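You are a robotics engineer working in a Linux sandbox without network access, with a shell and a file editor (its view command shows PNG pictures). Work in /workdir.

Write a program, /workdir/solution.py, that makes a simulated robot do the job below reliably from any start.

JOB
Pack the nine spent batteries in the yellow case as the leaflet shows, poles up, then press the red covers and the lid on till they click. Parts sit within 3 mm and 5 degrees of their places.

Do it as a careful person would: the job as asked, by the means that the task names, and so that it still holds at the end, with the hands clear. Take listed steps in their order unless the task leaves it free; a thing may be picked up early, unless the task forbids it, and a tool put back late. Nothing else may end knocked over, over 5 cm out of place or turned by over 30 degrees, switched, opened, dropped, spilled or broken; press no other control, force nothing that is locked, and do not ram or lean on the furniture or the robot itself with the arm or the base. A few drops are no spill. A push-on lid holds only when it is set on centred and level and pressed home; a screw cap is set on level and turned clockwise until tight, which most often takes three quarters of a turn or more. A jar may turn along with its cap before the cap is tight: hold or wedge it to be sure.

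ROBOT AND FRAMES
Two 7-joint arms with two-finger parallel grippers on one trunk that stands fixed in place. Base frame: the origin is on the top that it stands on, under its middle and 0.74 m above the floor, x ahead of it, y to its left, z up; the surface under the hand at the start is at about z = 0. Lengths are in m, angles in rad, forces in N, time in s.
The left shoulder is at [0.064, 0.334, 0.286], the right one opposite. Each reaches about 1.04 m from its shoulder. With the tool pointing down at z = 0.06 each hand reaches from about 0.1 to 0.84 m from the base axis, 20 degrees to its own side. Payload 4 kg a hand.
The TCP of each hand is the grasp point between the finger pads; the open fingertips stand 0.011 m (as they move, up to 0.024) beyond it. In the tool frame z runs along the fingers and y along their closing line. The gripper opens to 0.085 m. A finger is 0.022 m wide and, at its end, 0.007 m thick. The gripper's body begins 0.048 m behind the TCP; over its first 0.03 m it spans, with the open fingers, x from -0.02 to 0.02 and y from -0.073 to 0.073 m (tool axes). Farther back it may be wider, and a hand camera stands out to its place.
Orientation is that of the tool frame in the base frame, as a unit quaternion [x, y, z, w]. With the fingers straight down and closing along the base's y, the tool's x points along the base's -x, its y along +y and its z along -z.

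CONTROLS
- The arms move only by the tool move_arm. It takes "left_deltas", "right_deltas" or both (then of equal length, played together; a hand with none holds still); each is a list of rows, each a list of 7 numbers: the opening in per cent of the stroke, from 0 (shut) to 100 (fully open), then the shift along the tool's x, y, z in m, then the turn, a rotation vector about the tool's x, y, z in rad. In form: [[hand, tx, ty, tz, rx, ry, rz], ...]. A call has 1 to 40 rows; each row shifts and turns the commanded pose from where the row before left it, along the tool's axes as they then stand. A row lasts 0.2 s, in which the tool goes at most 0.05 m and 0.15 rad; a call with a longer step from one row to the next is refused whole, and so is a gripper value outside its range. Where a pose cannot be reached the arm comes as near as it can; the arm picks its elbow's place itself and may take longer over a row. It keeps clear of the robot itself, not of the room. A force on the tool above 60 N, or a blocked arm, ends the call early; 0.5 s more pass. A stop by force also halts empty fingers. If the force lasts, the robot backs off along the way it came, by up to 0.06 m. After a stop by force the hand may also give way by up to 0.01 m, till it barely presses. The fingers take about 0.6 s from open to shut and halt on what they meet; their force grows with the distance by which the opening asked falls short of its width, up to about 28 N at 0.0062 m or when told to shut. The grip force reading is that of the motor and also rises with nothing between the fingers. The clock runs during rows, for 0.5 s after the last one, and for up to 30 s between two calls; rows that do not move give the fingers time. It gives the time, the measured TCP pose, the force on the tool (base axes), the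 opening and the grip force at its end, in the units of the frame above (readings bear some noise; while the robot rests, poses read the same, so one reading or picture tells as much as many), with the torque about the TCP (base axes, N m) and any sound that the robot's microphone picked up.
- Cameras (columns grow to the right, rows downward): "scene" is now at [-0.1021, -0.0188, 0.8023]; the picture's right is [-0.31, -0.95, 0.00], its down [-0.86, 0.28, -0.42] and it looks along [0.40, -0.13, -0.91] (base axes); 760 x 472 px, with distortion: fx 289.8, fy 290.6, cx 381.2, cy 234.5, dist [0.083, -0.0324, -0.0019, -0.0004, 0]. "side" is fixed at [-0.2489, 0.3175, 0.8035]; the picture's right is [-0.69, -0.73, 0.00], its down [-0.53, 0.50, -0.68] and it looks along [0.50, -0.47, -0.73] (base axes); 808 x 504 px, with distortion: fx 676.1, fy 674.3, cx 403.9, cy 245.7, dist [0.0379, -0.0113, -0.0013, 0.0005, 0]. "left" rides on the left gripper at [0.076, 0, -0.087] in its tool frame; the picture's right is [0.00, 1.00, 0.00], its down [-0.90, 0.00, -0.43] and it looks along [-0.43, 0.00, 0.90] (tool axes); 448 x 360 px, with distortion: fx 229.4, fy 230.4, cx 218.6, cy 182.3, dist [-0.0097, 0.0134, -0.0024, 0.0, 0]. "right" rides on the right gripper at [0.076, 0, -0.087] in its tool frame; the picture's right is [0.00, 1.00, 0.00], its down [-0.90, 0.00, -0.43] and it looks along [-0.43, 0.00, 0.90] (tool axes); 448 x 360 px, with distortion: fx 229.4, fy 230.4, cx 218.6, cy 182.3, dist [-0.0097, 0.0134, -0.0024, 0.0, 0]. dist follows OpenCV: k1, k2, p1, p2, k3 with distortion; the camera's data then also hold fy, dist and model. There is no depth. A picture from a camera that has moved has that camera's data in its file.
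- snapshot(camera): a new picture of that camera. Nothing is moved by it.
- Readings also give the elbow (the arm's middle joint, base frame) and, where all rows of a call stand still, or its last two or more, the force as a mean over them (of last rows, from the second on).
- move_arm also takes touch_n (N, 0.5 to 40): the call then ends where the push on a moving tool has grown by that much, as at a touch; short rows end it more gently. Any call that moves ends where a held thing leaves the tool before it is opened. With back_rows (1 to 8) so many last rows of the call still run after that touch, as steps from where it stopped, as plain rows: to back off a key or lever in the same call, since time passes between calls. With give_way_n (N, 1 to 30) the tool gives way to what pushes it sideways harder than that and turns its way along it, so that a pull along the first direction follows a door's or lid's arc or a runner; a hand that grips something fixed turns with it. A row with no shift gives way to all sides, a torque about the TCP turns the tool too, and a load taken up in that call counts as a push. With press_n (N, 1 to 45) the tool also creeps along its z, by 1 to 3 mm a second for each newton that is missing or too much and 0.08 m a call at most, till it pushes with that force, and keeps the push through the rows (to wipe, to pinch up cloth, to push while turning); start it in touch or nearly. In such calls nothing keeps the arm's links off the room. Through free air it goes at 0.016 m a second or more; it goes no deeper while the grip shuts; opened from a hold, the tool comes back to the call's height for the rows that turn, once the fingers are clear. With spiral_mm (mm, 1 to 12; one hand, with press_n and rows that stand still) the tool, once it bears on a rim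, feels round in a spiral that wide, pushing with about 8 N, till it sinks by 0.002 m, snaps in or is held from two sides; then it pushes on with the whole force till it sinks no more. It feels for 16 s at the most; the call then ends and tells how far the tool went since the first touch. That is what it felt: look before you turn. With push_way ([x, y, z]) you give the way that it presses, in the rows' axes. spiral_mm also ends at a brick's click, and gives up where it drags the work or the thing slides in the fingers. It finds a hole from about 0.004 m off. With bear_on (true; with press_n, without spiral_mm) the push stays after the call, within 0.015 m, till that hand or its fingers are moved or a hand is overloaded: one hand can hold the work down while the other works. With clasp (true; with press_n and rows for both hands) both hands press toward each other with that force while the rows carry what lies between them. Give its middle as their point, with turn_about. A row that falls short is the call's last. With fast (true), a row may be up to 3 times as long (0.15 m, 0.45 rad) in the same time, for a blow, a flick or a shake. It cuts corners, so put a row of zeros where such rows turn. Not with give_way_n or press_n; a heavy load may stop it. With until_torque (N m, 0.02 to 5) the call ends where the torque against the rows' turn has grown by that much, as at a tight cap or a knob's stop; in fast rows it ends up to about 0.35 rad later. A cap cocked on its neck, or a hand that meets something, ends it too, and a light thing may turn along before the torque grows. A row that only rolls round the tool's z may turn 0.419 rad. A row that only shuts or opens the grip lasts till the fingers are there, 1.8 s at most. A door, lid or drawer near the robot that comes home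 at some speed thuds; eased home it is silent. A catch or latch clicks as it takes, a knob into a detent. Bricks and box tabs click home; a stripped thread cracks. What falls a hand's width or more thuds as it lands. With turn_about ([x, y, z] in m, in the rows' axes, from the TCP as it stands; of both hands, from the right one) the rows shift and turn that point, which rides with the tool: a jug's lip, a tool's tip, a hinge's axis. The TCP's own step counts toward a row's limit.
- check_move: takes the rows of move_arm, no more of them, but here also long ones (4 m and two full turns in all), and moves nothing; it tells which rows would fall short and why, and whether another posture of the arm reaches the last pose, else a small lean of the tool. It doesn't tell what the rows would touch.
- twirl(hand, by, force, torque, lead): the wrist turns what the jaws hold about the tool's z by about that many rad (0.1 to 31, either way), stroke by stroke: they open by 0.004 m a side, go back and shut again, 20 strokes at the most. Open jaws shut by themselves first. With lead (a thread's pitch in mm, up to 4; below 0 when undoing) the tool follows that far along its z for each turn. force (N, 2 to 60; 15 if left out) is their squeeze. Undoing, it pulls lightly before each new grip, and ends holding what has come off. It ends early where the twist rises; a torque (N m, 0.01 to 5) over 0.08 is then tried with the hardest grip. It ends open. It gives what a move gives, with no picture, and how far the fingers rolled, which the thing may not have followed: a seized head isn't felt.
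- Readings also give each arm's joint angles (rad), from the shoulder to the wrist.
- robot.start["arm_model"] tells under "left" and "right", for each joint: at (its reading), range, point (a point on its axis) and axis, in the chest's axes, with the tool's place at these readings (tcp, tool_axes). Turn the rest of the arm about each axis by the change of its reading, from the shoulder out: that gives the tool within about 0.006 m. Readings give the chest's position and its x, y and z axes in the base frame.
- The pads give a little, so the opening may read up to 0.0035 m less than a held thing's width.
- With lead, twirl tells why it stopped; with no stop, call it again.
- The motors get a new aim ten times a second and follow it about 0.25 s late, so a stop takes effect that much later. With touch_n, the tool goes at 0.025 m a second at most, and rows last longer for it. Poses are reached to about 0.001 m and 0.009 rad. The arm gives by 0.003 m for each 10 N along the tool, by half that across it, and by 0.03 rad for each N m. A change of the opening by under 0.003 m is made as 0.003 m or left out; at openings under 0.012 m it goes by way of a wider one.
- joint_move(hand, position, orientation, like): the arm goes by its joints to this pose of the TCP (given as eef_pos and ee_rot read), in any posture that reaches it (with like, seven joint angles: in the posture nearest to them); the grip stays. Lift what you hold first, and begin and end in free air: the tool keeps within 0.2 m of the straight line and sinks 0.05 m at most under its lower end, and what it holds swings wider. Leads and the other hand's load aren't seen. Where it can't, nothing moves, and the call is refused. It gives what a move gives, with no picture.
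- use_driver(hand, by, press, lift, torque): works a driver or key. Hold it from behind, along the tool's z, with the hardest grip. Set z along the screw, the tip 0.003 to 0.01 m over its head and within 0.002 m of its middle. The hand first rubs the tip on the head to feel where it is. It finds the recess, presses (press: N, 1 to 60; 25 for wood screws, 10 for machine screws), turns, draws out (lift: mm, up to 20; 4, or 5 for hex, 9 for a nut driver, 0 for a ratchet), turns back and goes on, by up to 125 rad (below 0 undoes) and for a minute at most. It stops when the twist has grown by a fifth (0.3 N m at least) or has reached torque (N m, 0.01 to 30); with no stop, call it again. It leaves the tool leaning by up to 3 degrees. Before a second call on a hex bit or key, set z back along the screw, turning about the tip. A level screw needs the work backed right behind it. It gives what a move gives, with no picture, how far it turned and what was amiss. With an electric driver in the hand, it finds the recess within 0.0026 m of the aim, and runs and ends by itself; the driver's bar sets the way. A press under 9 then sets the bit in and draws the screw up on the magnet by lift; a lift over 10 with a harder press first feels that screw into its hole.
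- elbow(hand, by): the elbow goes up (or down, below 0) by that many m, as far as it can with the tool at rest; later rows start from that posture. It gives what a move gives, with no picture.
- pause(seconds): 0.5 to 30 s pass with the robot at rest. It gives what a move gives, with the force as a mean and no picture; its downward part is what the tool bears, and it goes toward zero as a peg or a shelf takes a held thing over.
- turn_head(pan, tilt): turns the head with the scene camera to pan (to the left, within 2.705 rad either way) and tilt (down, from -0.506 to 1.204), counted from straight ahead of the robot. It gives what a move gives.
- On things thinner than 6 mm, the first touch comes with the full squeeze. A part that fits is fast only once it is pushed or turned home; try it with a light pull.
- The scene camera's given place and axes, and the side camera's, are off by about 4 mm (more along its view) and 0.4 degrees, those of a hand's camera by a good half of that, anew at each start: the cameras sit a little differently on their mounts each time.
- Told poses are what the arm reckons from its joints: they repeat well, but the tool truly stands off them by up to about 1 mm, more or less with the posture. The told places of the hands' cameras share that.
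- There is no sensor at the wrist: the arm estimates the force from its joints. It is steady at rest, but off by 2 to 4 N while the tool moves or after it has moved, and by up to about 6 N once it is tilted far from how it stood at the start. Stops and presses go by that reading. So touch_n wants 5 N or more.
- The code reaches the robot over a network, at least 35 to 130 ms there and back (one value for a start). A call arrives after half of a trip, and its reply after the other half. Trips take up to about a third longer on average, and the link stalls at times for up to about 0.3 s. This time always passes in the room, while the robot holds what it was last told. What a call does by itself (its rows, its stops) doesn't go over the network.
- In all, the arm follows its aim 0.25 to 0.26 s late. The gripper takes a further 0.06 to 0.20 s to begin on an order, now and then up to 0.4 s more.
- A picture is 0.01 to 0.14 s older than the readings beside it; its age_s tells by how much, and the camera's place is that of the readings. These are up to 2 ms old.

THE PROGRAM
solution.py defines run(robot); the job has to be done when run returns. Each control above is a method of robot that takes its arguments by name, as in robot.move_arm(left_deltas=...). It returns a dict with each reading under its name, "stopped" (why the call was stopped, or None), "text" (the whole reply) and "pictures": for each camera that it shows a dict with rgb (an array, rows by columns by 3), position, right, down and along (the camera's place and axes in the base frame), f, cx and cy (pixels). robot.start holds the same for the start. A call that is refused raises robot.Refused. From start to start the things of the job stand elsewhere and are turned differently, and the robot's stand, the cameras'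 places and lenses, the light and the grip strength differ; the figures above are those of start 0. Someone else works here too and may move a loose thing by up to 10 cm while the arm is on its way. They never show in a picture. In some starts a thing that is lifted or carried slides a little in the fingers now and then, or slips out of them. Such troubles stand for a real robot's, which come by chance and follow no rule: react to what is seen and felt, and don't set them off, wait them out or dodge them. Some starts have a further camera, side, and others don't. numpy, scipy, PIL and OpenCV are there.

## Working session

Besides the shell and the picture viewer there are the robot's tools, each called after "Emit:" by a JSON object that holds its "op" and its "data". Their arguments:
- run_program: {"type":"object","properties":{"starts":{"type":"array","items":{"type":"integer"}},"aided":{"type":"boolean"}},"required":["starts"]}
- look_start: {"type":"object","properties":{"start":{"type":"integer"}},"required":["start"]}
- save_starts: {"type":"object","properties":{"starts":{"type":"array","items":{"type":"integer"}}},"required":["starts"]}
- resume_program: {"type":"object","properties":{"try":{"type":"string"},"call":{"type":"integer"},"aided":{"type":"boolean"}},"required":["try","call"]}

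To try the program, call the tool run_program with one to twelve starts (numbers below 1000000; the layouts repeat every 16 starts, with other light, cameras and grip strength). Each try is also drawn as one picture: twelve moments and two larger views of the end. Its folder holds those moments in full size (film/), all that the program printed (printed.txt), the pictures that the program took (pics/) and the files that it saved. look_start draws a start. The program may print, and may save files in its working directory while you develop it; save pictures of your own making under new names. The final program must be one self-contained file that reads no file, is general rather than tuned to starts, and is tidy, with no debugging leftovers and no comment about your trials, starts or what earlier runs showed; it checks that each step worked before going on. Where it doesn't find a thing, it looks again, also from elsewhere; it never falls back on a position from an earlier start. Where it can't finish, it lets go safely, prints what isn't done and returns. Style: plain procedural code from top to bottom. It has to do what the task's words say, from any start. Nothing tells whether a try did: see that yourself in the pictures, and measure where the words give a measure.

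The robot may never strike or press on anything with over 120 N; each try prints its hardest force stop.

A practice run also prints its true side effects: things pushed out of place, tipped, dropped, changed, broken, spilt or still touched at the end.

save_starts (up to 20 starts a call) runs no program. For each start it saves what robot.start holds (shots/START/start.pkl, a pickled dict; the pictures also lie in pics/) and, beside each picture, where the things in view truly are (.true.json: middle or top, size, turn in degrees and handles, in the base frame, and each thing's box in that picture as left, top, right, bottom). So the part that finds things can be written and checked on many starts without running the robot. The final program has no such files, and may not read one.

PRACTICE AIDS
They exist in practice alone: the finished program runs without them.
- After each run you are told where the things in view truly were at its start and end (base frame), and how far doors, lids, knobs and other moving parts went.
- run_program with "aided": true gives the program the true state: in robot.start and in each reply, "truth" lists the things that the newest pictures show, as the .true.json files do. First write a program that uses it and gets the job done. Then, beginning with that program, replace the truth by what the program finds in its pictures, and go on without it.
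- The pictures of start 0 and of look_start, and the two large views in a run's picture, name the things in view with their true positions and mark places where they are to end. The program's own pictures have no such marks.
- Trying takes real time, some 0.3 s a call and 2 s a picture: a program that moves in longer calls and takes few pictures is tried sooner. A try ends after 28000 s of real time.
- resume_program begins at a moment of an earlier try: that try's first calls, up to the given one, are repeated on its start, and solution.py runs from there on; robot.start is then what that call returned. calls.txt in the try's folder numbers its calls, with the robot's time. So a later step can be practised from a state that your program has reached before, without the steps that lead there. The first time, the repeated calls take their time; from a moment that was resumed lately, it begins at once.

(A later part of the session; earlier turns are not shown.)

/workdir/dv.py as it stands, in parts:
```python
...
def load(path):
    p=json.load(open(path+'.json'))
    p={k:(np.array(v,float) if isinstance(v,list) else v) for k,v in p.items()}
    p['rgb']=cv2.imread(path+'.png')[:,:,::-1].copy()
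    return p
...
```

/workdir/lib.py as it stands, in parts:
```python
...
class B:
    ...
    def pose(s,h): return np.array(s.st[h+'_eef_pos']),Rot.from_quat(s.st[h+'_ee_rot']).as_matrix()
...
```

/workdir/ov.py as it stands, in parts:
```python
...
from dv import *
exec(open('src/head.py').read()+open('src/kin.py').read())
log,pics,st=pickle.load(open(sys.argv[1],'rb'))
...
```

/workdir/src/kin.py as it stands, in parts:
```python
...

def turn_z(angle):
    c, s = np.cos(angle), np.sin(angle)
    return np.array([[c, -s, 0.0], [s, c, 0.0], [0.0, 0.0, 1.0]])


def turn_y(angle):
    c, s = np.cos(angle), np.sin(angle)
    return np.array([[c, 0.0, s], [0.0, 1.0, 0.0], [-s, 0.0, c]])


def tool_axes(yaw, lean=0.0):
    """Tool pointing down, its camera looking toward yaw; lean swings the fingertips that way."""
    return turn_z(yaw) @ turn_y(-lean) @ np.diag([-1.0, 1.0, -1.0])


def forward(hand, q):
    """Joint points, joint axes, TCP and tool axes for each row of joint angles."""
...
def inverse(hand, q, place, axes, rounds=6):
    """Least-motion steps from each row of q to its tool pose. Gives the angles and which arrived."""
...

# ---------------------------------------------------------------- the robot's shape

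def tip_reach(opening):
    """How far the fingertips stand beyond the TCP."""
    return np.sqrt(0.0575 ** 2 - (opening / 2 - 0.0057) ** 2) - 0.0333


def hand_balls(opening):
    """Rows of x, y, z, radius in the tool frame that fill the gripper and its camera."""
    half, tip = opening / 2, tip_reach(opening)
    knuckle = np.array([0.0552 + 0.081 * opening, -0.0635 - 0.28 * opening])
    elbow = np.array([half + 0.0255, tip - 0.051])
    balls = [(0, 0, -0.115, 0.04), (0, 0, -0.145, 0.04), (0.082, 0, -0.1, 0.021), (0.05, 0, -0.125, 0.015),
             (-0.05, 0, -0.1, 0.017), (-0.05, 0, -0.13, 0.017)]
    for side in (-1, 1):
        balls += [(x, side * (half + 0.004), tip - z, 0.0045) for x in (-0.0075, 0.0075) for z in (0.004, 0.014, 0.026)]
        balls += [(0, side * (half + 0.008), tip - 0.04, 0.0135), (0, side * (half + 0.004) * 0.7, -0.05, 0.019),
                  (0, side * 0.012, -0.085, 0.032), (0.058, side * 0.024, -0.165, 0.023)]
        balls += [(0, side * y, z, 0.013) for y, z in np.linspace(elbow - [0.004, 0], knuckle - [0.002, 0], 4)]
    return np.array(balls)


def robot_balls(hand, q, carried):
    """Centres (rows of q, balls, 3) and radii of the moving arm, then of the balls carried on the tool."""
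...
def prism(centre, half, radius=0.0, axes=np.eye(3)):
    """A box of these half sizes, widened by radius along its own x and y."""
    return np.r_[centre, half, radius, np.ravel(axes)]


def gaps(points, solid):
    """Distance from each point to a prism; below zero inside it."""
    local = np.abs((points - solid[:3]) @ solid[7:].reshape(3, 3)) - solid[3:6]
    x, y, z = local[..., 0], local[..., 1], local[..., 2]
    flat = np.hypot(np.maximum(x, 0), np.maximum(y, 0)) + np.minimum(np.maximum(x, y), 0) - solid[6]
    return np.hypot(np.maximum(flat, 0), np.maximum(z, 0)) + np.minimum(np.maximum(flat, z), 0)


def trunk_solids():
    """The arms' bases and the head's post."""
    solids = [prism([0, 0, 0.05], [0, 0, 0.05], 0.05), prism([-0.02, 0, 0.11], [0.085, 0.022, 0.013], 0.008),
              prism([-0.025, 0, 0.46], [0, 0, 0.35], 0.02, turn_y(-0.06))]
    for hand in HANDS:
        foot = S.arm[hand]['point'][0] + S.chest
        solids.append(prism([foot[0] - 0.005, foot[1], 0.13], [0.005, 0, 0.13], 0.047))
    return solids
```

View /workdir/v/a.png

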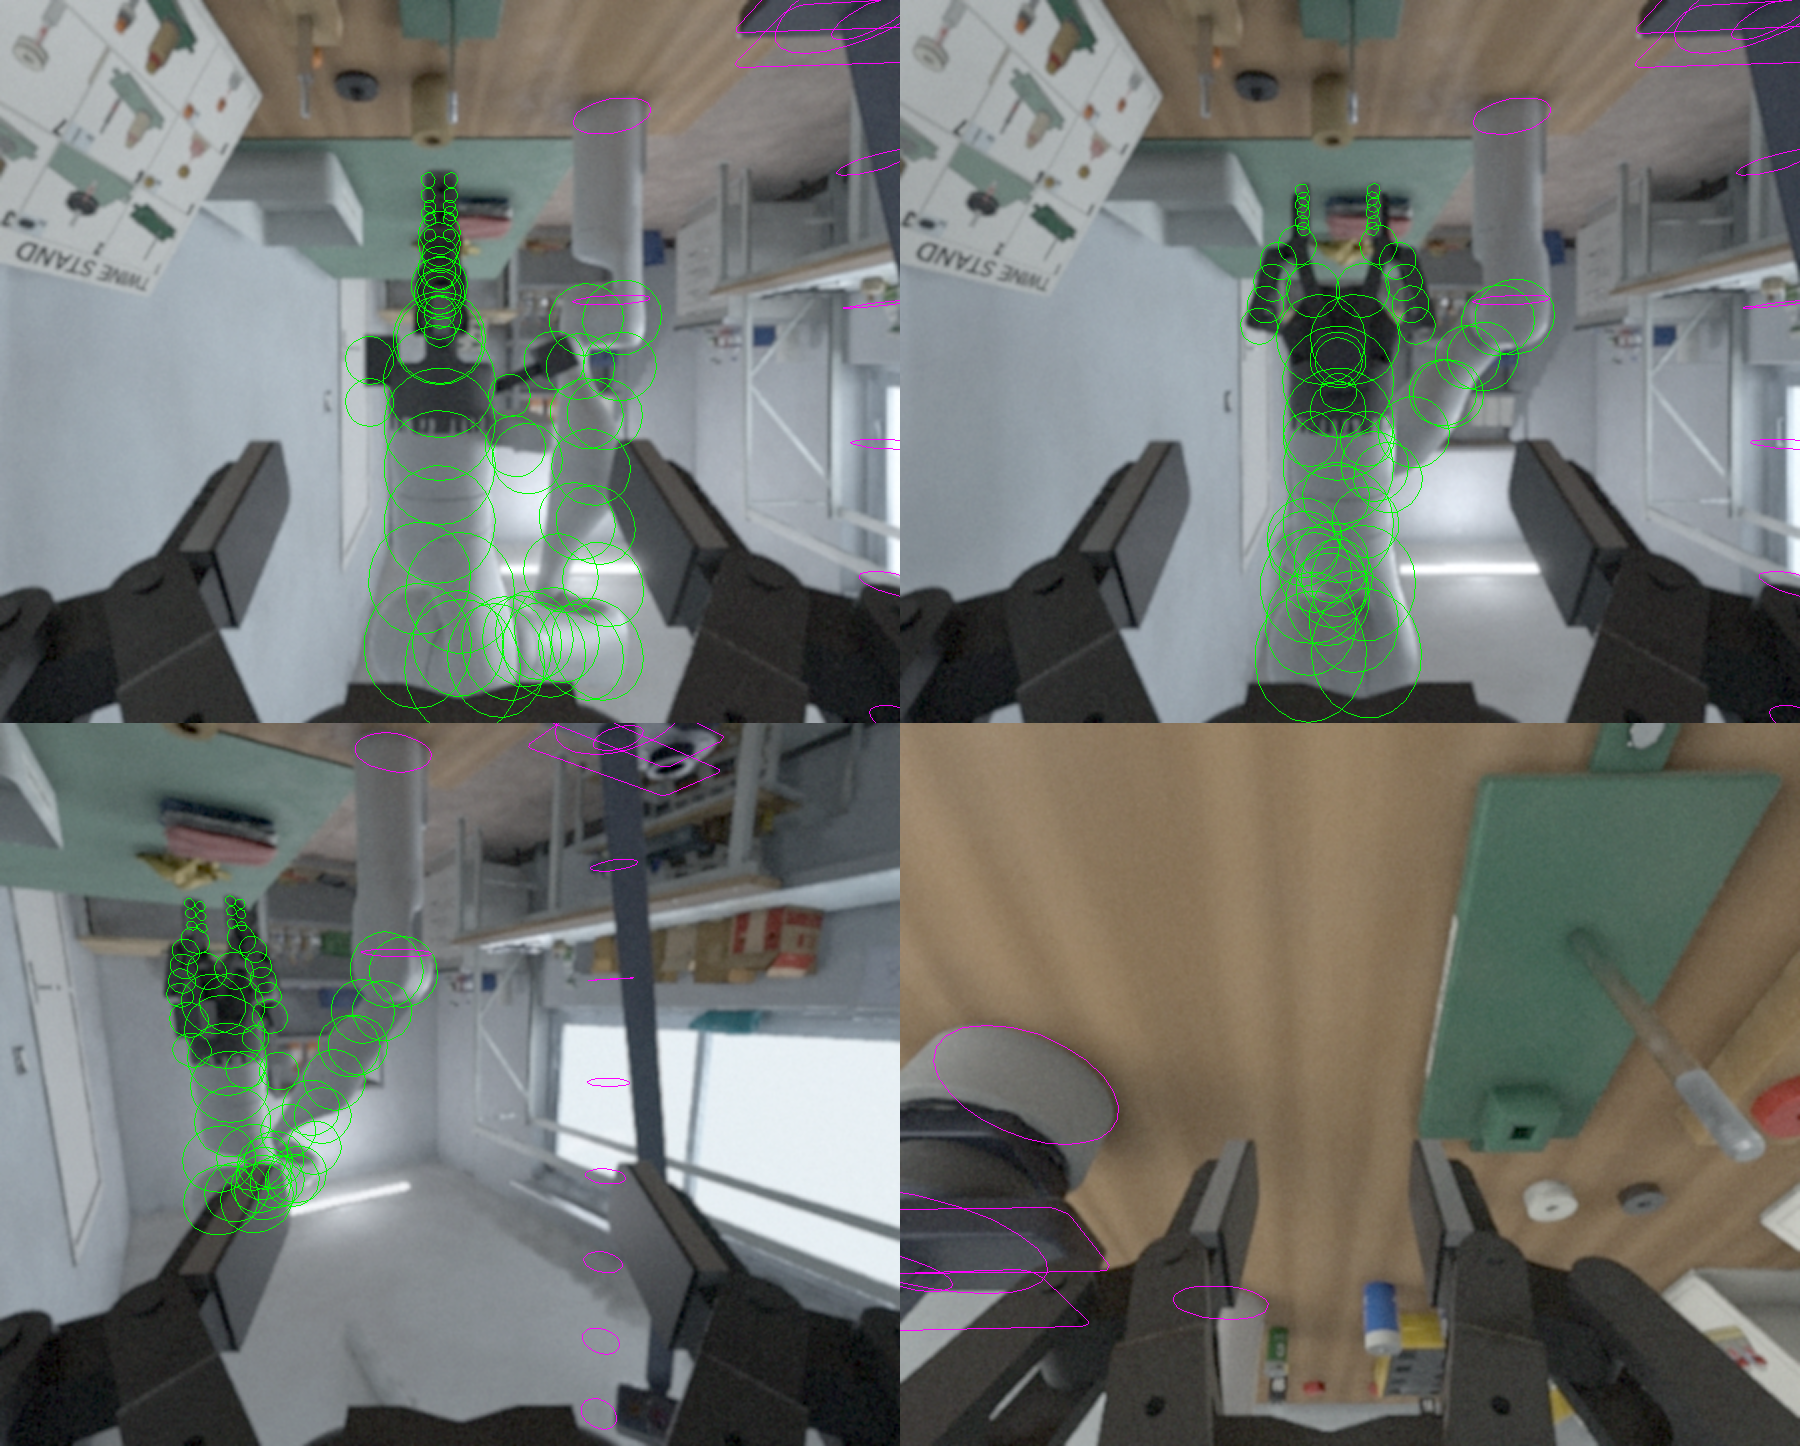

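```bash
cd /workdir; python3 - <<'EOF'
s=open('src/kin.py').read()
s=s.replace("prism([-0.025, 0, 0.46], [0, 0, 0.35], 0.02, turn_y(-0.06))","prism([-0.058, 0, 0.46], [0, 0, 0.35], 0.02, turn_y(-0.155)), prism([-0.11, 0, 0.8], [0, 0, 0.05], 0.08)")
s=s.replace("(-0.05, 0, -0.1, 0.017), (-0.05, 0, -0.13, 0.017)","(-0.046, 0, -0.1, 0.017), (-0.046, 0, -0.125, 0.017)")
s=s.replace('''

# ---------------------------------------------------------------- the robot's shape
''','''

def postures(hand, place, axes):
    """Joint angles with the elbow swung to several sides for each tool pose, and the pose each belongs to."""
    points, hinge, tcp, tool = (value[0] for value in forward(hand, np.zeros(7)))
    upper, fore = points[3, 2] - points[1, 2], points[5, 2] - points[3, 2]
    index = np.repeat(np.arange(len(place)), len(SWIVELS) * 4)
    swivel, flip_shoulder, flip_wrist = np.tile(np.array(list(product(SWIVELS, (1, -1), (1, -1)))), (len(place), 1)).T
    span = place[index] - axes[index, :, 2] * (tcp[2] - points[5, 2]) - [points[0, 0], points[0, 1], points[1, 2]]
    length = np.linalg.norm(span, axis=1, keepdims=True)
    side = unit(np.cross(span, [0, 0, 1.0]))
    outward = np.cos(swivel)[:, None] * np.cross(side, span / length) + np.sin(swivel)[:, None] * side
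    along = np.clip((length ** 2 + upper ** 2 - fore ** 2) / (2 * length), -upper, upper - 0.001)
    elbow = along * span / length + np.sqrt(upper ** 2 - along ** 2) * outward
    rot, q = np.tile(np.eye(3), (len(index), 1, 1)), np.zeros((len(index), 7))
    for i, aim, sign in ((0, elbow, flip_shoulder), (2, span - elbow, np.ones(len(index))), (4, axes[index, :, 2], flip_wrist)):
        aim = unit(np.einsum('nji,nj->ni', rot, aim))
        bends_to = sign[:, None] * np.cross(hinge[i + 1], [0, 0, 1.0])
        q[:, i] = np.arctan2(np.cross(bends_to, aim) @ hinge[i], (bends_to * aim).sum(1))
        q[:, i + 1] = sign * np.arccos(np.clip(aim[:, 2], -1, 1))
        for k in (i, i + 1):
            rot = rot @ Rotation.from_rotvec(q[:, k, None] * unit(hinge[k])).as_matrix()
    wanted = np.einsum('nji,nj->ni', rot, axes[index, :, 0])
    q[:, 6] = np.arctan2(np.cross(tool[:, 0], wanted) @ hinge[6], wanted @ tool[:, 0])
    keep = (np.abs(q[:, 2]) < 1.9) & (np.abs(q[:, 4]) < 1.9) & (length[:, 0] < upper + fore) & (limit_room(hand, q) > -0.1)
    if not keep.any():
        return q[keep], index[keep]
    q, arrived = inverse(hand, q[keep], place[index[keep]], axes[index[keep]], 4)
    return q[arrived], index[keep][arrived]


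def limit_room(hand, q):
    """How far each posture stays from the joints' ends and from the stretched arm."""
    low, high = S.arm[hand]['range'].T
    return np.minimum(np.minimum(q - low, high - q).min(1), q[:, 3] - 0.3)


# ---------------------------------------------------------------- the robot's shape
''')
s=s.replace('''def turn_z(angle):''','''def unit(vectors):
    return vectors / np.maximum(np.linalg.norm(vectors, axis=-1, keepdims=True), 1e-12)


def turn_z(angle):''')
s+='''

def arm_solids(hand):
    """Three cylinders round an arm as it stands."""
    points, _, tcp, _ = forward(hand, joints(hand))
    solids = []
    for start, end, radius in ((points[0, 1], points[0, 3], 0.075), (points[0, 3], points[0, 5], 0.065), (points[0, 5], tcp[0], 0.1)):
        z = unit(end - start)
        x = unit(np.cross(z, [0.6, 0.8, 0.01]))
        half = np.linalg.norm(end - start) / 2 + 0.045
        solids.append(prism((start + end) / 2, [0, 0, half], radius, np.stack([x, np.cross(z, x), z], 1)))
    return solids


def widened(solid, margin):
    return solid + np.r_[0, 0, 0, 0, 0, margin, margin, np.zeros(9)]


def ball_slack(centres, radii, solids):
    """For each set of balls, the least gap to any solid, counted up to 5 cm."""
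    least = np.full(len(centres), 0.05)
    low, high = centres.min(0) - radii[:, None], centres.max(0) + radii[:, None]
    middle, extent = (low + high) / 2, np.linalg.norm(high - low, axis=1) / 2
    for solid in solids:
        near = gaps(middle, solid) < extent + 0.05
        if near.any():
            least = np.minimum(least, (gaps(centres[:, near], solid) - radii[near]).min(1))
    return least


def tool_slack(place, axes, carried, solids):
    """The least gap between the balls on the tool and the solids, for each tool pose."""
    return ball_slack(place[:, None] + carried[:, :3] @ axes.transpose(0, 2, 1), carried[:, 3], solids)


def arm_slack(hand, q, carried, solids):
    """The least gap between an arm and the solids or the robot itself, for each posture."""
    q = np.atleast_2d(q)
    centres, radii = robot_balls(hand, q, carried)
    own = [widened(solid, 0.008) for solid in trunk_solids()] + [widened(solid, 0.02) for solid in arm_solids(other(hand))]
    least = np.minimum(ball_slack(centres, radii, solids), ball_slack(centres[:, 6:], radii[6:], own))
    on_tool = slice(len(radii) - len(carried), None)
    to_shoulder = np.linalg.norm(centres[:, on_tool, None] - centres[:, None, :7], axis=3) - radii[on_tool, None] - radii[:7]
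    return np.minimum(least, to_shoulder.min((1, 2)) - 0.008)
'''
open('src/kin.py','w').write(s)
EOF
cat > src/head.py <<'EOF'
from itertools import product
from types import SimpleNamespace

import cv2
import numpy as np
from scipy.sparse.csgraph import dijkstra
from scipy.spatial.transform import Rotation

HANDS = ('left', 'right')
STROKE = 0.085
SWIVELS = np.radians([0, -25, 25, -50, 50])
# Balls along an arm: between two joints, share of the way, the hinge they flank, how far off, radius.
ARM_BALLS = [(1, 3, 0.0, 1, 0.025, 0.052), (1, 3, 0.17, 1, 0.027, 0.047), (1, 3, 0.33, 1, 0.012, 0.048), (1, 3, 0.5, 1, 0, 0.05),
             (1, 3, 0.67, 3, 0.012, 0.048), (1, 3, 0.83, 3, 0.027, 0.047), (1, 3, 1.0, 3, 0.025, 0.052),
             (3, 5, 0.22, 3, 0.027, 0.044), (3, 5, 0.44, 3, 0.012, 0.04), (3, 5, 0.64, 3, 0, 0.04), (3, 5, 0.82, 5, 0.018, 0.038),
             (3, 5, 1.0, 5, 0.02, 0.04), (5, 6, 0.3, 5, 0.018, 0.038), (5, 6, 0.56, 5, 0, 0.04), (5, 6, 0.8, 5, 0, 0.04)]

# Half sizes of the parts along their own axes; z points to the poles.
HALF = {'large cell': np.array([0.0165, 0.0165, 0.0305]), 'medium cell': np.array([0.013, 0.013, 0.025]),
        'block': np.array([0.013, 0.0085, 0.024]), 'cover': np.array([0.0155, 0.011, 0.0065]),
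        'lid': np.array([0.1205, 0.0605, 0.0425]), 'case': np.array([0.1205, 0.0605, 0.0165])}
CELLS = ('large cell', 'medium cell')
# The places in the case, along its own x and y.
PLACES = {'large cell': [(-0.088, 0.027), (-0.041, 0.027), (0.006, 0.027)], 'medium cell': [(0.05, 0.027), (0.09, 0.027)],
          'block': [(x, -0.034) for x in (-0.084, -0.028, 0.028, 0.084)],
          'cover': [(x, -0.034) for x in (-0.084, -0.028, 0.028, 0.084)], 'lid': [(0.0, 0.0)]}
# Height of a part's underside when it is home, and when it first meets what it goes into.
SEAT = {'large cell': 0.008, 'medium cell': 0.008, 'block': 0.008, 'cover': 0.045, 'lid': 0.018}
MOUTH = {'large cell': 0.0323, 'medium cell': 0.0323, 'block': 0.0323, 'cover': 0.056, 'lid': 0.0323}
# How high above an upright part's underside the fingertips end.
TIP_HEIGHT = {'large cell': 0.031, 'medium cell': 0.029, 'block': 0.029, 'cover': 0.0025, 'lid': 0.068}
CARRY_HEIGHT = 0.095
S = SimpleNamespace()
EOF
cat > src/plan.py <<'EOF'
# ---------------------------------------------------------------- the things on the table

def make_thing(kind, place, axes):
    return SimpleNamespace(kind=kind, place=np.array(place, float), axes=np.array(axes, float), home=None)


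def half_height(kind, axes):
    """Half of a part's extent from the table up."""
    if kind in CELLS:
        return abs(axes[2, 2]) * HALF[kind][2] + np.hypot(*axes[2, :2]) * HALF[kind][0]
    return np.abs(axes[2]) @ HALF[kind]


def is_upright(thing):
    return thing.axes[2, 2] > 0.97


def solids_of(thing):
    half = HALF[thing.kind]
    if thing.kind in CELLS:
        return [prism(thing.place, [0, 0, half[2]], half[0], thing.axes)]
    if thing.kind == 'lid':
        return [prism(thing.place - 0.01 * thing.axes[:, 2], half - [0, 0, 0.01], 0, thing.axes),
                prism(thing.place + 0.0325 * thing.axes[:, 2], [0.035, 0.008, 0.01], 0, thing.axes)]
    return [prism(thing.place, half, 0, thing.axes)]


def obstacles(skip=()):
    """All that a hand must keep clear of, with a margin, but for the things in skip."""
    solids = [prism([0, 0, -0.5], [3, 3, 0.5])] + [widened(solid, 0.008) for solid in S.room]
    for thing in S.things:
        if not any(thing is skipped for skipped in skip):
            solids += [widened(solid, 0.002 if thing is S.case or thing.home is not None else 0.003) for solid in solids_of(thing)]
    return solids


def part_balls(kind):
    """Rows of x, y, z, radius in a part's frame that outline it."""
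    half = HALF[kind]
    if kind in CELLS:
        return np.array([(0, 0, z * (half[2] - half[0]), half[0]) for z in (-1, 0, 1)]
                        + [(x * half[0] * 0.53, y * half[0] * 0.53, z * (half[2] - 0.004), 0.004) for x, y, z in product((-1, 1), repeat=3)])
    if kind == 'lid':
        return np.array([(x * 0.1105, y * 0.0505, z, 0.01) for x in np.linspace(-1, 1, 9) for y in (-1, 0, 1) for z in (-0.0325, 0.0125)])
    return np.array([(*(np.array(corner) * (half - 0.004)), 0.004) for corner in product((-1, 1), (-1, 1), (-1, 0, 1))])


# ---------------------------------------------------------------- grasps

def in_case(kind, slot):
    """Where the middle of a part is when it is home."""
    x, y = PLACES[kind][slot]
    return (S.case.place + S.case.axes @ [x, y, 0]) * [1, 1, 0] + [0, 0, SEAT[kind] + HALF[kind][2]]


def grasps(thing, leans):
    """Ways to take a part as it lies: the tool's place and axes in the part's frame, and the part's width."""
    kind, found = thing.kind, []
    top = thing.place[2] + half_height(kind, thing.axes)
    bottom = 2 * thing.place[2] - top
    lowest = bottom + (TIP_HEIGHT[kind] if is_upright(thing) else max(0.0025, top - bottom - 0.02))
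    if kind in CELLS:
        lying = abs(thing.axes[2, 2]) < 0.7
        across = unit(np.cross([0, 0, 1.0], thing.axes[:, 2]))
        lines = [(sign * across, 2 * HALF[kind][0]) for sign in (-1, 1)] if lying else [
            (turn_z(angle)[:, 1], 2 * HALF[kind][0]) for angle in np.radians(np.arange(0, 360, 15))]
        lowest = bottom + 0.0025 if lying else lowest
    elif kind == 'lid':
        lines = [(sign * thing.axes[:, 1], HANDLE_WIDTH) for sign in (-1, 1)]
    else:
        lines = [(sign * thing.axes[:, i], 2 * HALF[kind][i]) for i in range(3) for sign in (-1, 1) if abs(thing.axes[2, i]) < 0.25]
    pad = np.array([(x, 0, -z) for x in np.linspace(-0.011, 0.011, 12) for z in np.linspace(0, 0.036, 19)])
    for (line, width), lean in product(lines, leans):
        axes = tool_axes(np.arctan2(-line[0], line[1]), lean)
        points = (pad + [0, 0, tip_reach(width)]) @ axes.T
        rise = lowest - points[:, 2].min()
        patch = points[points[:, 2] + rise < top].mean(0)
        place = np.r_[thing.place[:2] - patch[:2], rise]
        found.append(SimpleNamespace(place=thing.axes.T @ (place - thing.place), axes=thing.axes.T @ axes, width=width))
    return found


def load_balls(kind, grasp):
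    """The balls of a hand that holds a part."""
    balls = part_balls(kind)
    balls[:, :3] = (balls[:, :3] - grasp.place) @ grasp.axes
    return np.vstack([hand_balls(grasp.width), balls])


def stations(hand, thing, ways, poses, upward, solids, spare):
    """Clear postures for each way of holding a part at each of its poses, with the way in from above, cheapest first.

    upward tells whether the hand leaves straight up or back along its own z; spare is the added opening.
    """
    found = []
    for width in {way.width for way in ways}:
        pairs = [(i, pose) for i, way in enumerate(ways) if way.width == width for pose in poses(way)]
        if not pairs:
            continue
        place = np.array([pose[0] + pose[1] @ ways[i].place for i, pose in pairs])
        axes = np.array([pose[1] @ ways[i].axes for i, pose in pairs])
        rise = np.array([max(0.03, CARRY_HEIGHT - pose[0][2] + half_height(thing.kind, pose[1])) for _, pose in pairs])
        out = rise[:, None] * (np.array([0, 0, 1.0]) if upward else axes[:, :, 2] / np.minimum(axes[:, 2:, 2], -0.6))
        balls = hand_balls(width + spare)
        fits = np.flatnonzero((axes[:, 2, 2] < -0.6) & (tool_slack(place, axes, balls, solids + trunk_solids()) > 0))
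        if not len(fits):
            continue
        q, index = postures(hand, place[fits], axes[fits])
        index, room, limits = fits[index], np.full(len(q), 0.05), np.full(len(q), 1.0)
        for share in (0, 0.33, 0.67, 1):
            if not len(q):
                break
            q, arrived = inverse(hand, q, place[index] + share * out[index], axes[index], 3 if share else 0)
            limits = np.minimum(limits, limit_room(hand, q))
            room = np.minimum(room, arm_slack(hand, q, balls, solids[1:]) - (0.003 if share == 1 else 0))
            good = arrived & (room > 0) & (limits > 0.04)
            q, index, room, limits = q[good], index[good], room[good], limits[good]
        for posture, k, gap, limit in zip(q, index, room, limits):
            lean = np.arccos(-axes[k, 2, 2].clip(-1, 1))
            cost = (3 * lean + 150 * max(0, 0.012 - gap) + 4 * max(0, 0.25 - limit) + 2 * max(0, 0.9 - posture[3])
                    + 0.6 * abs(np.sin(posture[2]) * np.sin(posture[1])) + 3 * max(0, 0.35 - abs(posture[5])))
            found.append(SimpleNamespace(way=pairs[k][0], pose=pairs[k][1], place=place[k], axes=axes[k], out=out[k], q=posture, cost=cost))
    return sorted(found, key=lambda station: station.cost)


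def leaves_clear(thing, way, station, solids):
    """Whether the part in the hand stays clear of the rest on the straight way out."""
    shares = np.linspace(0.15, 1, 6)[:, None]
    balls = load_balls(thing.kind, way)[len(hand_balls(0)):]
    return tool_slack(station.place + shares * station.out, np.tile(station.axes, (6, 1, 1)), balls, solids[1:] + trunk_solids()).min() > -0.003


def home_poses(kind, slot):
    """For a way of holding a part, the turns in which it may sit in its place."""
    def poses(way):
        if kind not in CELLS:
            return [(in_case(kind, slot), S.case.axes @ turn_z(angle)) for angle in (0, np.pi)]
        spin = np.arctan2(way.axes[1, 1], way.axes[0, 1])
        return [(in_case(kind, slot), S.case.axes @ turn_z(angle - spin)) for angle in np.radians([0, 60, 90, 120, 180, 240, 270, 300])]
    return poses


def plan_transfers(thing, poses, lean_sets, into_case):
    """Plans to take a part and set it down at one of its poses, best first: hand, grasp, where taken, where set."""
    solids = obstacles([thing])
    plans = []
    for leans in lean_sets:
        ways = grasps(thing, np.radians(leans))
        for hand in HANDS:
            takes = stations(hand, thing, ways, lambda way: [(thing.place, thing.axes)], False, solids, PICK_SPARE[thing.kind])
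            clear = {way: leaves_clear(thing, ways[way], take, solids) for way, take in {take.way: take for take in takes}.items()}
            usable = [way for way in clear if clear[way]]
            sets = stations(hand, thing, [ways[way] for way in usable], poses, into_case, solids, RELEASE_SPARE) if usable else []
            for k, way in enumerate(usable):
                for take, put in product([t for t in takes if t.way == way][:3], [s for s in sets if s.way == k][:8]):
                    cost = (take.cost + put.cost + 0.2 * np.abs(take.q - put.q).max() + 0.1 * np.abs(take.q - joints(hand)).max()
                            + (0.5 if hand != S.working else 0))
                    plans.append(SimpleNamespace(hand=hand, way=ways[way], take=take, put=put, cost=cost))
        if plans and min(plan.cost for plan in plans) < 2.5:
            break
    return sorted(plans, key=lambda plan: plan.cost)


# ---------------------------------------------------------------- paths

def leg_is_clear(hand, start, end, carried, solids):
    """Whether the straight way in the joints is clear; the margin fades in from what both ends have."""
    shares = np.linspace(0, 1, int(np.abs(end - start).max() / 0.03) + 3)
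    room = arm_slack(hand, start + shares[:, None] * (end - start), carried, solids)
    steps = np.arange(len(shares))
    wanted = np.minimum(0.008, np.minimum(room[0] + 0.001 * steps, room[-1] + 0.001 * steps[::-1]) - 0.002)
    return (room >= wanted).all()


def find_path(hand, start, goal, carried, solids, attempt=0):
    """Postures from start to goal with clear straight legs between them, or None."""
    if attempt == 0 and leg_is_clear(hand, start, goal, carried, solids):
        return [start, goal]
    rng = np.random.default_rng(attempt)
    count = 240
    shares = np.clip(rng.uniform(-0.2, 1.2, (count, 1)), 0, 1)
    vias = start + shares * (goal - start)
    _, _, tcp, tool = forward(hand, vias)
    reach = rng.uniform(0.1, 1, (count, 1)) ** 2
    vias, _ = inverse(hand, vias + reach * rng.normal(0, 0.3, (count, 7)),
                      tcp + reach * (rng.normal(0, 0.08, (count, 3)) + [0, 0, 0.2]), tool, 5)
    vias = vias[(limit_room(hand, vias) > 0.05) & (arm_slack(hand, vias, carried, solids) > 0.012)]
    nodes = np.vstack([start, goal, vias])
    lengths = np.linalg.norm((nodes[:, None] - nodes) * [1, 1.5, 1, 1.5, 0.5, 1, 0.3], axis=2) + 0.25
    lengths[0, 1] = lengths[1, 0] = 0
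    verified = set()
    for _ in range(250):
        distance, before = dijkstra(lengths, indices=1, return_predecessors=True)
        if not np.isfinite(distance[0]):
            return None
        route = [0]
        while route[-1] != 1:
            route.append(before[route[-1]])
        for a, b in zip(route, route[1:]):
            if (a, b) not in verified and not leg_is_clear(hand, nodes[a], nodes[b], carried, solids):
                lengths[a, b] = lengths[b, a] = 0
                break
            verified.add((a, b))
        else:
            return list(nodes[route])
    return None


def short_legs(hand, start, end):
    """The ends of legs short enough for the tool to stay near the straight line."""
    tcp = forward(hand, np.linspace(start, end, 13))[2]
    stray = np.linalg.norm(tcp - np.linspace(tcp[0], tcp[-1], 13), axis=1).max()
    if stray < 0.13 and tcp[:, 2].min() > min(tcp[0, 2], tcp[-1, 2]) - 0.03:
        return [end]
    return short_legs(hand, start, (start + end) / 2) + short_legs(hand, (start + end) / 2, end)
EOF
cat >> src/head.py <<'EOF'
HANDLE_WIDTH = 0.014
PICK_SPARE = {'large cell': 0.018, 'medium cell': 0.018, 'block': 0.016, 'cover': 0.014, 'lid': 0.02}
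RELEASE_SPARE = 0.009
EOF
cat > offl.py <<'EOF'
import json,pickle,time,sys
for f in ('head','kin','plan'): exec(open(f'/workdir/src/{f}.py').read())
np.set_printoptions(precision=3,suppress=True,linewidth=200)
def other(h): return 'left' if h=='right' else 'right'
def joints(h): return S.q[h]
NAMES={'large round battery':'large cell','medium round battery':'medium cell','block battery':'block','pole cover':'cover','battery case lid':'lid','battery case':'case'}
def truth(s):
    seen={}
    for c in ['scene','side','left','right']:
        for t in json.load(open(f'/workdir/shots/{s}/pics/000_{c}.true.json'))['things']: seen[(t['name'],tuple(t['centre']))]=t
    return list(seen.values())
def leaflet(x,y):
    return prism(np.array([x,y,0.133])+turn_y(-0.94)@[0,0,-0.1],[0.164,0.21,0.1],0,turn_y(-0.94))
def setup(s,T,st):
    S.arm={h:{k:np.array(v,float) for k,v in m.items()} for h,m in st['arm_model'].items()};S.chest=np.array(st['chest position'])
    S.things=[make_thing(NAMES[t['name']],t['centre'],turn_z(np.radians(t['yaw']))) for t in T if t['name'] in NAMES]
    S.case=[t for t in S.things if t.kind=='case'][0]
    L=[t['centre'] for t in T if 'leaflet' in t['name']] or [{1:[.627,-.455],12:[.577,-.285]}[s]]
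    x,y=L[0][:2]
    S.room=[prism([0,y-0.367-1,1],[3,1,2]),prism([x+0.14+1,0,1],[1,3,2]),leaflet(x,y),leaflet(x+.01,y+0.52),prism([1.13,y+0.45+1,0],[1,1,0.25])]
    S.working='left'
def park_q(h):
    P=np.array([[0.27,0.31*(1 if h=='left' else -1),0.6]]*8);A=np.array([tool_axes(a) for a in np.arange(8)*np.pi/4])
    q,i=postures(h,P,A); return q[np.argmin(abs(q[:,[0,2,4]]).sum(1)+0.2*abs(q[:,6]))]
if __name__=='__main__':
  for s in map(int,sys.argv[1:]):
    st=pickle.load(open(f'shots/{s}/start.pkl','rb')); setup(s,truth(s),st)
    S.q={h:park_q(h) for h in HANDS}; P=dict(S.q); out=[];t0=time.time()
    for kind in PLACES:
        for slot,th in enumerate([t for t in S.things if t.kind==kind]):
            t=time.time()
            pl=plan_transfers(th,home_poses(kind,slot),[[0],[-12,12],[-24,24,-36,36]],True)
            if pl:
                p=pl[0]; path=find_path(p.hand,p.take.q,p.put.q,load_balls(kind,p.way),obstacles([th])); S.working=p.hand
                path0=find_path(p.hand,P[p.hand],p.take.q,hand_balls(p.way.width+.018),obstacles())
                out.append(f"{kind[:3]}:{p.hand[0]}{np.degrees(np.arccos(-p.take.axes[2,2])):.0f}/{p.cost:.1f}/{len(path0) if path0 else 'X'}{len(path) if path else 'X'}")
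            else: out.append(f'{kind[:3]}:NONE{th.place[:2]}')
            th.place=in_case(kind,slot);th.axes=S.case.axes;th.home=slot
    print(s,' '.join(out),round(time.time()-t0))
EOF
(python3 offl.py 0 1 2 3 4 5 6 7 > v/o1.txt 2>&1 &  python3 offl.py 8 9 10 11 12 13 14 15 > v/o2.txt 2>&1; wait); cat v/o1.txt v/o2.txt
```

```text
Traceback (most recent call last):
  File "/workdir/offl.py", line 28, in <module>
    S.q={h:park_q(h) for h in HANDS}; P=dict(S.q); out=[];t0=time.time()
           ~~~~~~^^^
  File "/workdir/offl.py", line 24, in park_q
    q,i=postures(h,P,A); return q[np.argmin(abs(q[:,[0,2,4]]).sum(1)+0.2*abs(q[:,6]))]
                                  ~~~~~~~~~^^^^^^^^^^^^^^^^^^^^^^^^^^^^^^^^^^^^^^^^^^
ValueError: attempt to get argmin of an empty sequence
Traceback (most recent call last):
  File "/workdir/offl.py", line 28, in <module>
    S.q={h:park_q(h) for h in HANDS}; P=dict(S.q); out=[];t0=time.time()
           ~~~~~~^^^
  File "/workdir/offl.py", line 24, in park_q
    q,i=postures(h,P,A); return q[np.argmin(abs(q[:,[0,2,4]]).sum(1)+0.2*abs(q[:,6]))]
                                  ~~~~~~~~~^^^^^^^^^^^^^^^^^^^^^^^^^^^^^^^^^^^^^^^^^^
ValueError: attempt to get argmin of an empty sequence
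```

```bash
cd /workdir; python3 - <<'EOF'
from offl import *
st=pickle.load(open(f'shots/0/start.pkl','rb')); setup(0,truth(0),st)
for h in HANDS:
    for v in forward(h,np.zeros(7)): print(v[0].tolist() if 0 else v[0].ravel())
EOF
```

```text
[0.06  0.33  0.158 0.06  0.335 0.286 0.06  0.342 0.496 0.06  0.335 0.707 0.06  0.329 0.915 0.06  0.329 1.021 0.06  0.329 1.189]
[ 0.  0. -1. -0.  1.  0. -0. -0.  1. -0.  1.  0. -0. -0.  1. -0.  1. -0. -0.  0.  1.]
[0.06  0.329 1.331]
[-1.  0. -0. -0. -1.  0. -0.  0.  1.]
[ 0.06  -0.33   0.158  0.06  -0.335  0.286  0.06  -0.342  0.496  0.06  -0.335  0.707  0.06  -0.329  0.915  0.06  -0.329  1.021  0.06  -0.329  1.188]
[ 0.  0.  1. -0.  1.  0. -0. -0. -1. -0.  1. -0. -0. -0. -1.  0.  1. -0. -0. -0. -1.]
[ 0.06  -0.329  1.331]
[-1. -0.  0.  0. -1.  0.  0.  0.  1.]
```

```bash
cd /workdir; python3 - <<'EOF'
s=open('offl.py').read()
i=s.index('def park_q');j=s.index("if __name__")
s=s[:i]+"def park_q(h): return np.array([0,-0.15,0,1.1,0,1.5,0.])\n"+s[j:]
open('offl.py','w').write(s)
EOF
export OMP_NUM_THREADS=1; (python3 offl.py 0 1 2 3 4 5 6 7 > v/o1.txt 2>&1 &  python3 offl.py 8 9 10 11 12 13 14 15 > v/o2.txt 2>&1; wait); cat v/o1.txt v/o2.txt
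```

```text
0 lar:r0/1.9/22 lar:r0/1.4/22 lar:r0/1.6/22 med:r0/2.2/22 med:r0/2.6/22 blo:r24/4.6/22 blo:r24/4.6/22 blo:r24/5.0/22 blo:r12/3.6/22 cov:r0/1.4/22 cov:NONE[ 0.05  -0.241] cov:r0/2.7/22 cov:r12/3.6/22 lid:r0/0.2/22 3
1 lar:r0/3.1/22 lar:r0/1.9/22 lar:r12/3.7/22 med:r0/1.8/23 med:r36/5.8/22 blo:r12/3.8/22 blo:r12/3.4/22 blo:r0/2.4/22 blo:r0/1.8/22 cov:r12/3.4/22 cov:r0/2.2/22 cov:r12/2.8/22 cov:r0/1.4/22 lid:r0/0.3/22 3
2 lar:r0/1.9/22 lar:r0/1.4/22 lar:r0/1.5/22 med:r0/2.1/22 med:r0/2.2/22 blo:r0/1.9/22 blo:r24/5.0/22 blo:r36/6.8/22 blo:r12/4.3/22 cov:r0/1.9/22 cov:r12/4.1/22 cov:r0/2.5/22 cov:NONE[ 0.146 -0.435] lid:r0/0.2/22 2
3 lar:r0/2.0/22 lar:r0/1.4/22 lar:r0/1.5/22 med:r12/3.1/22 med:r0/2.6/22 blo:r0/1.9/22 blo:r0/2.6/22 blo:NONE[ 0.228 -0.401] blo:r24/4.3/22 cov:r24/5.9/22 cov:r36/5.7/22 cov:r12/2.9/22 cov:r12/3.6/22 lid:r0/0.2/22 4
4 lar:r12/3.1/22 lar:r0/1.5/22 lar:r0/1.4/22 med:r12/3.0/22 med:r24/4.6/22 blo:r12/3.1/22 blo:r24/4.8/22 blo:r12/3.5/22 blo:r12/3.6/22 cov:r24/5.2/22 cov:r0/1.5/22 cov:r0/2.3/22 cov:NONE[ 0.548 -0.369] lid:r0/0.2/22 3
5 lar:r12/3.5/22 lar:r0/1.4/22 lar:r0/1.5/22 med:r0/2.3/22 med:r0/2.5/22 blo:r24/4.7/22 blo:r12/3.7/22 blo:r36/6.8/22 blo:r24/4.3/22 cov:r0/1.3/22 cov:r0/2.1/22 cov:r24/4.9/22 cov:r12/4.9/33 lid:r0/0.2/22 4
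6 lar:r12/4.8/22 lar:r0/1.5/22 lar:r0/1.5/22 med:r0/2.2/22 med:r12/3.3/22 blo:r12/3.6/22 blo:r0/2.9/22 blo:r24/4.3/22 blo:r12/4.0/22 cov:r24/4.3/22 cov:l12/5.7/XX cov:r0/2.8/22 cov:r24/4.4/22 lid:r0/0.2/22 4
7 lar:r0/1.9/22 lar:r12/2.6/22 lar:r12/2.8/22 med:r0/2.4/22 med:r0/2.6/22 blo:r12/3.6/22 blo:r0/1.9/22 blo:r36/6.0/22 blo:r12/3.7/22 cov:r12/3.1/23 cov:NONE[ 0.151 -0.381] cov:r24/5.0/22 cov:r12/4.0/22 lid:r0/0.2/22 4
8 lar:r0/1.9/22 lar:r0/2.1/22 lar:r0/1.5/22 med:r0/1.9/22 med:r0/2.4/22 blo:r0/4.1/22 blo:r24/4.6/22 blo:r0/2.3/22 blo:r24/4.7/22 cov:r12/3.5/22 cov:r12/4.3/22 cov:r0/2.0/22 cov:r36/6.4/22 lid:r0/0.2/22 2
9 lar:r0/1.9/22 lar:r24/4.1/22 lar:r0/2.3/22 med:r12/3.6/22 med:r0/1.9/22 blo:r0/2.0/22 blo:r12/3.3/22 blo:r12/3.9/22 blo:r0/2.6/22 cov:r0/2.3/23 cov:r36/6.3/22 cov:NONE[ 0.204 -0.396] cov:r0/2.1/22 lid:r0/0.2/22 3
10 lar:r0/1.9/22 lar:r0/1.4/22 lar:r0/1.5/22 med:r0/2.7/22 med:r0/2.4/22 blo:r12/3.6/22 blo:r12/3.9/22 blo:r12/3.4/22 blo:NONE[ 0.194 -0.48 ] cov:NONE[ 0.171 -0.377] cov:r24/4.7/22 cov:r0/2.3/22 cov:r12/3.4/22 lid:r0/0.3/22 3
11 lar:r12/3.8/22 lar:r0/1.4/22 lar:r0/1.4/22 med:r0/2.1/22 med:r0/2.3/22 blo:r24/4.9/22 blo:r12/3.6/22 blo:r0/3.0/22 blo:r24/4.9/22 cov:r24/4.1/22 cov:r0/1.5/22 cov:r12/5.0/X2 cov:r12/3.1/22 lid:r0/0.2/22 4
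12 lar:r0/2.6/22 lar:r0/2.6/22 lar:r24/4.5/22 med:r12/3.6/22 med:r12/3.5/22 blo:r12/5.6/22 blo:r24/4.4/22 blo:r24/4.7/22 blo:r36/6.5/22 cov:NONE[ 0.079 -0.505] cov:r36/7.8/22 cov:r36/6.4/22 cov:r24/4.2/22 lid:r12/2.3/22 6
13 lar:r0/1.9/22 lar:r0/1.4/22 lar:r0/1.6/22 med:r12/3.5/22 med:r0/2.5/22 blo:r0/1.9/22 blo:r0/2.3/22 blo:r0/3.2/22 blo:r24/4.7/22 cov:r0/2.6/22 cov:NONE[ 0.169 -0.452] cov:r12/2.9/22 cov:NONE[ 0.134 -0.368] lid:r0/0.4/22 3
14 lar:r0/2.0/22 lar:r0/1.5/22 lar:r0/2.1/22 med:r12/3.2/22 med:r12/3.6/22 blo:r0/1.9/22 blo:r0/3.0/22 blo:r12/3.6/22 blo:r36/5.9/22 cov:r0/2.1/22 cov:r24/4.7/22 cov:r12/3.2/22 cov:r24/6.4/22 lid:r0/0.7/22 4
15 lar:r0/1.9/22 lar:r0/1.7/22 lar:r0/1.9/22 med:r12/4.0/22 med:r0/3.0/22 blo:r36/5.8/22 blo:r12/3.7/22 blo:r24/4.9/22 cov:r36/6.3/22 cov:r12/3.6/22 cov:r12/4.1/22 cov:r12/2.7/22 lid:r0/0.8/22 3
```

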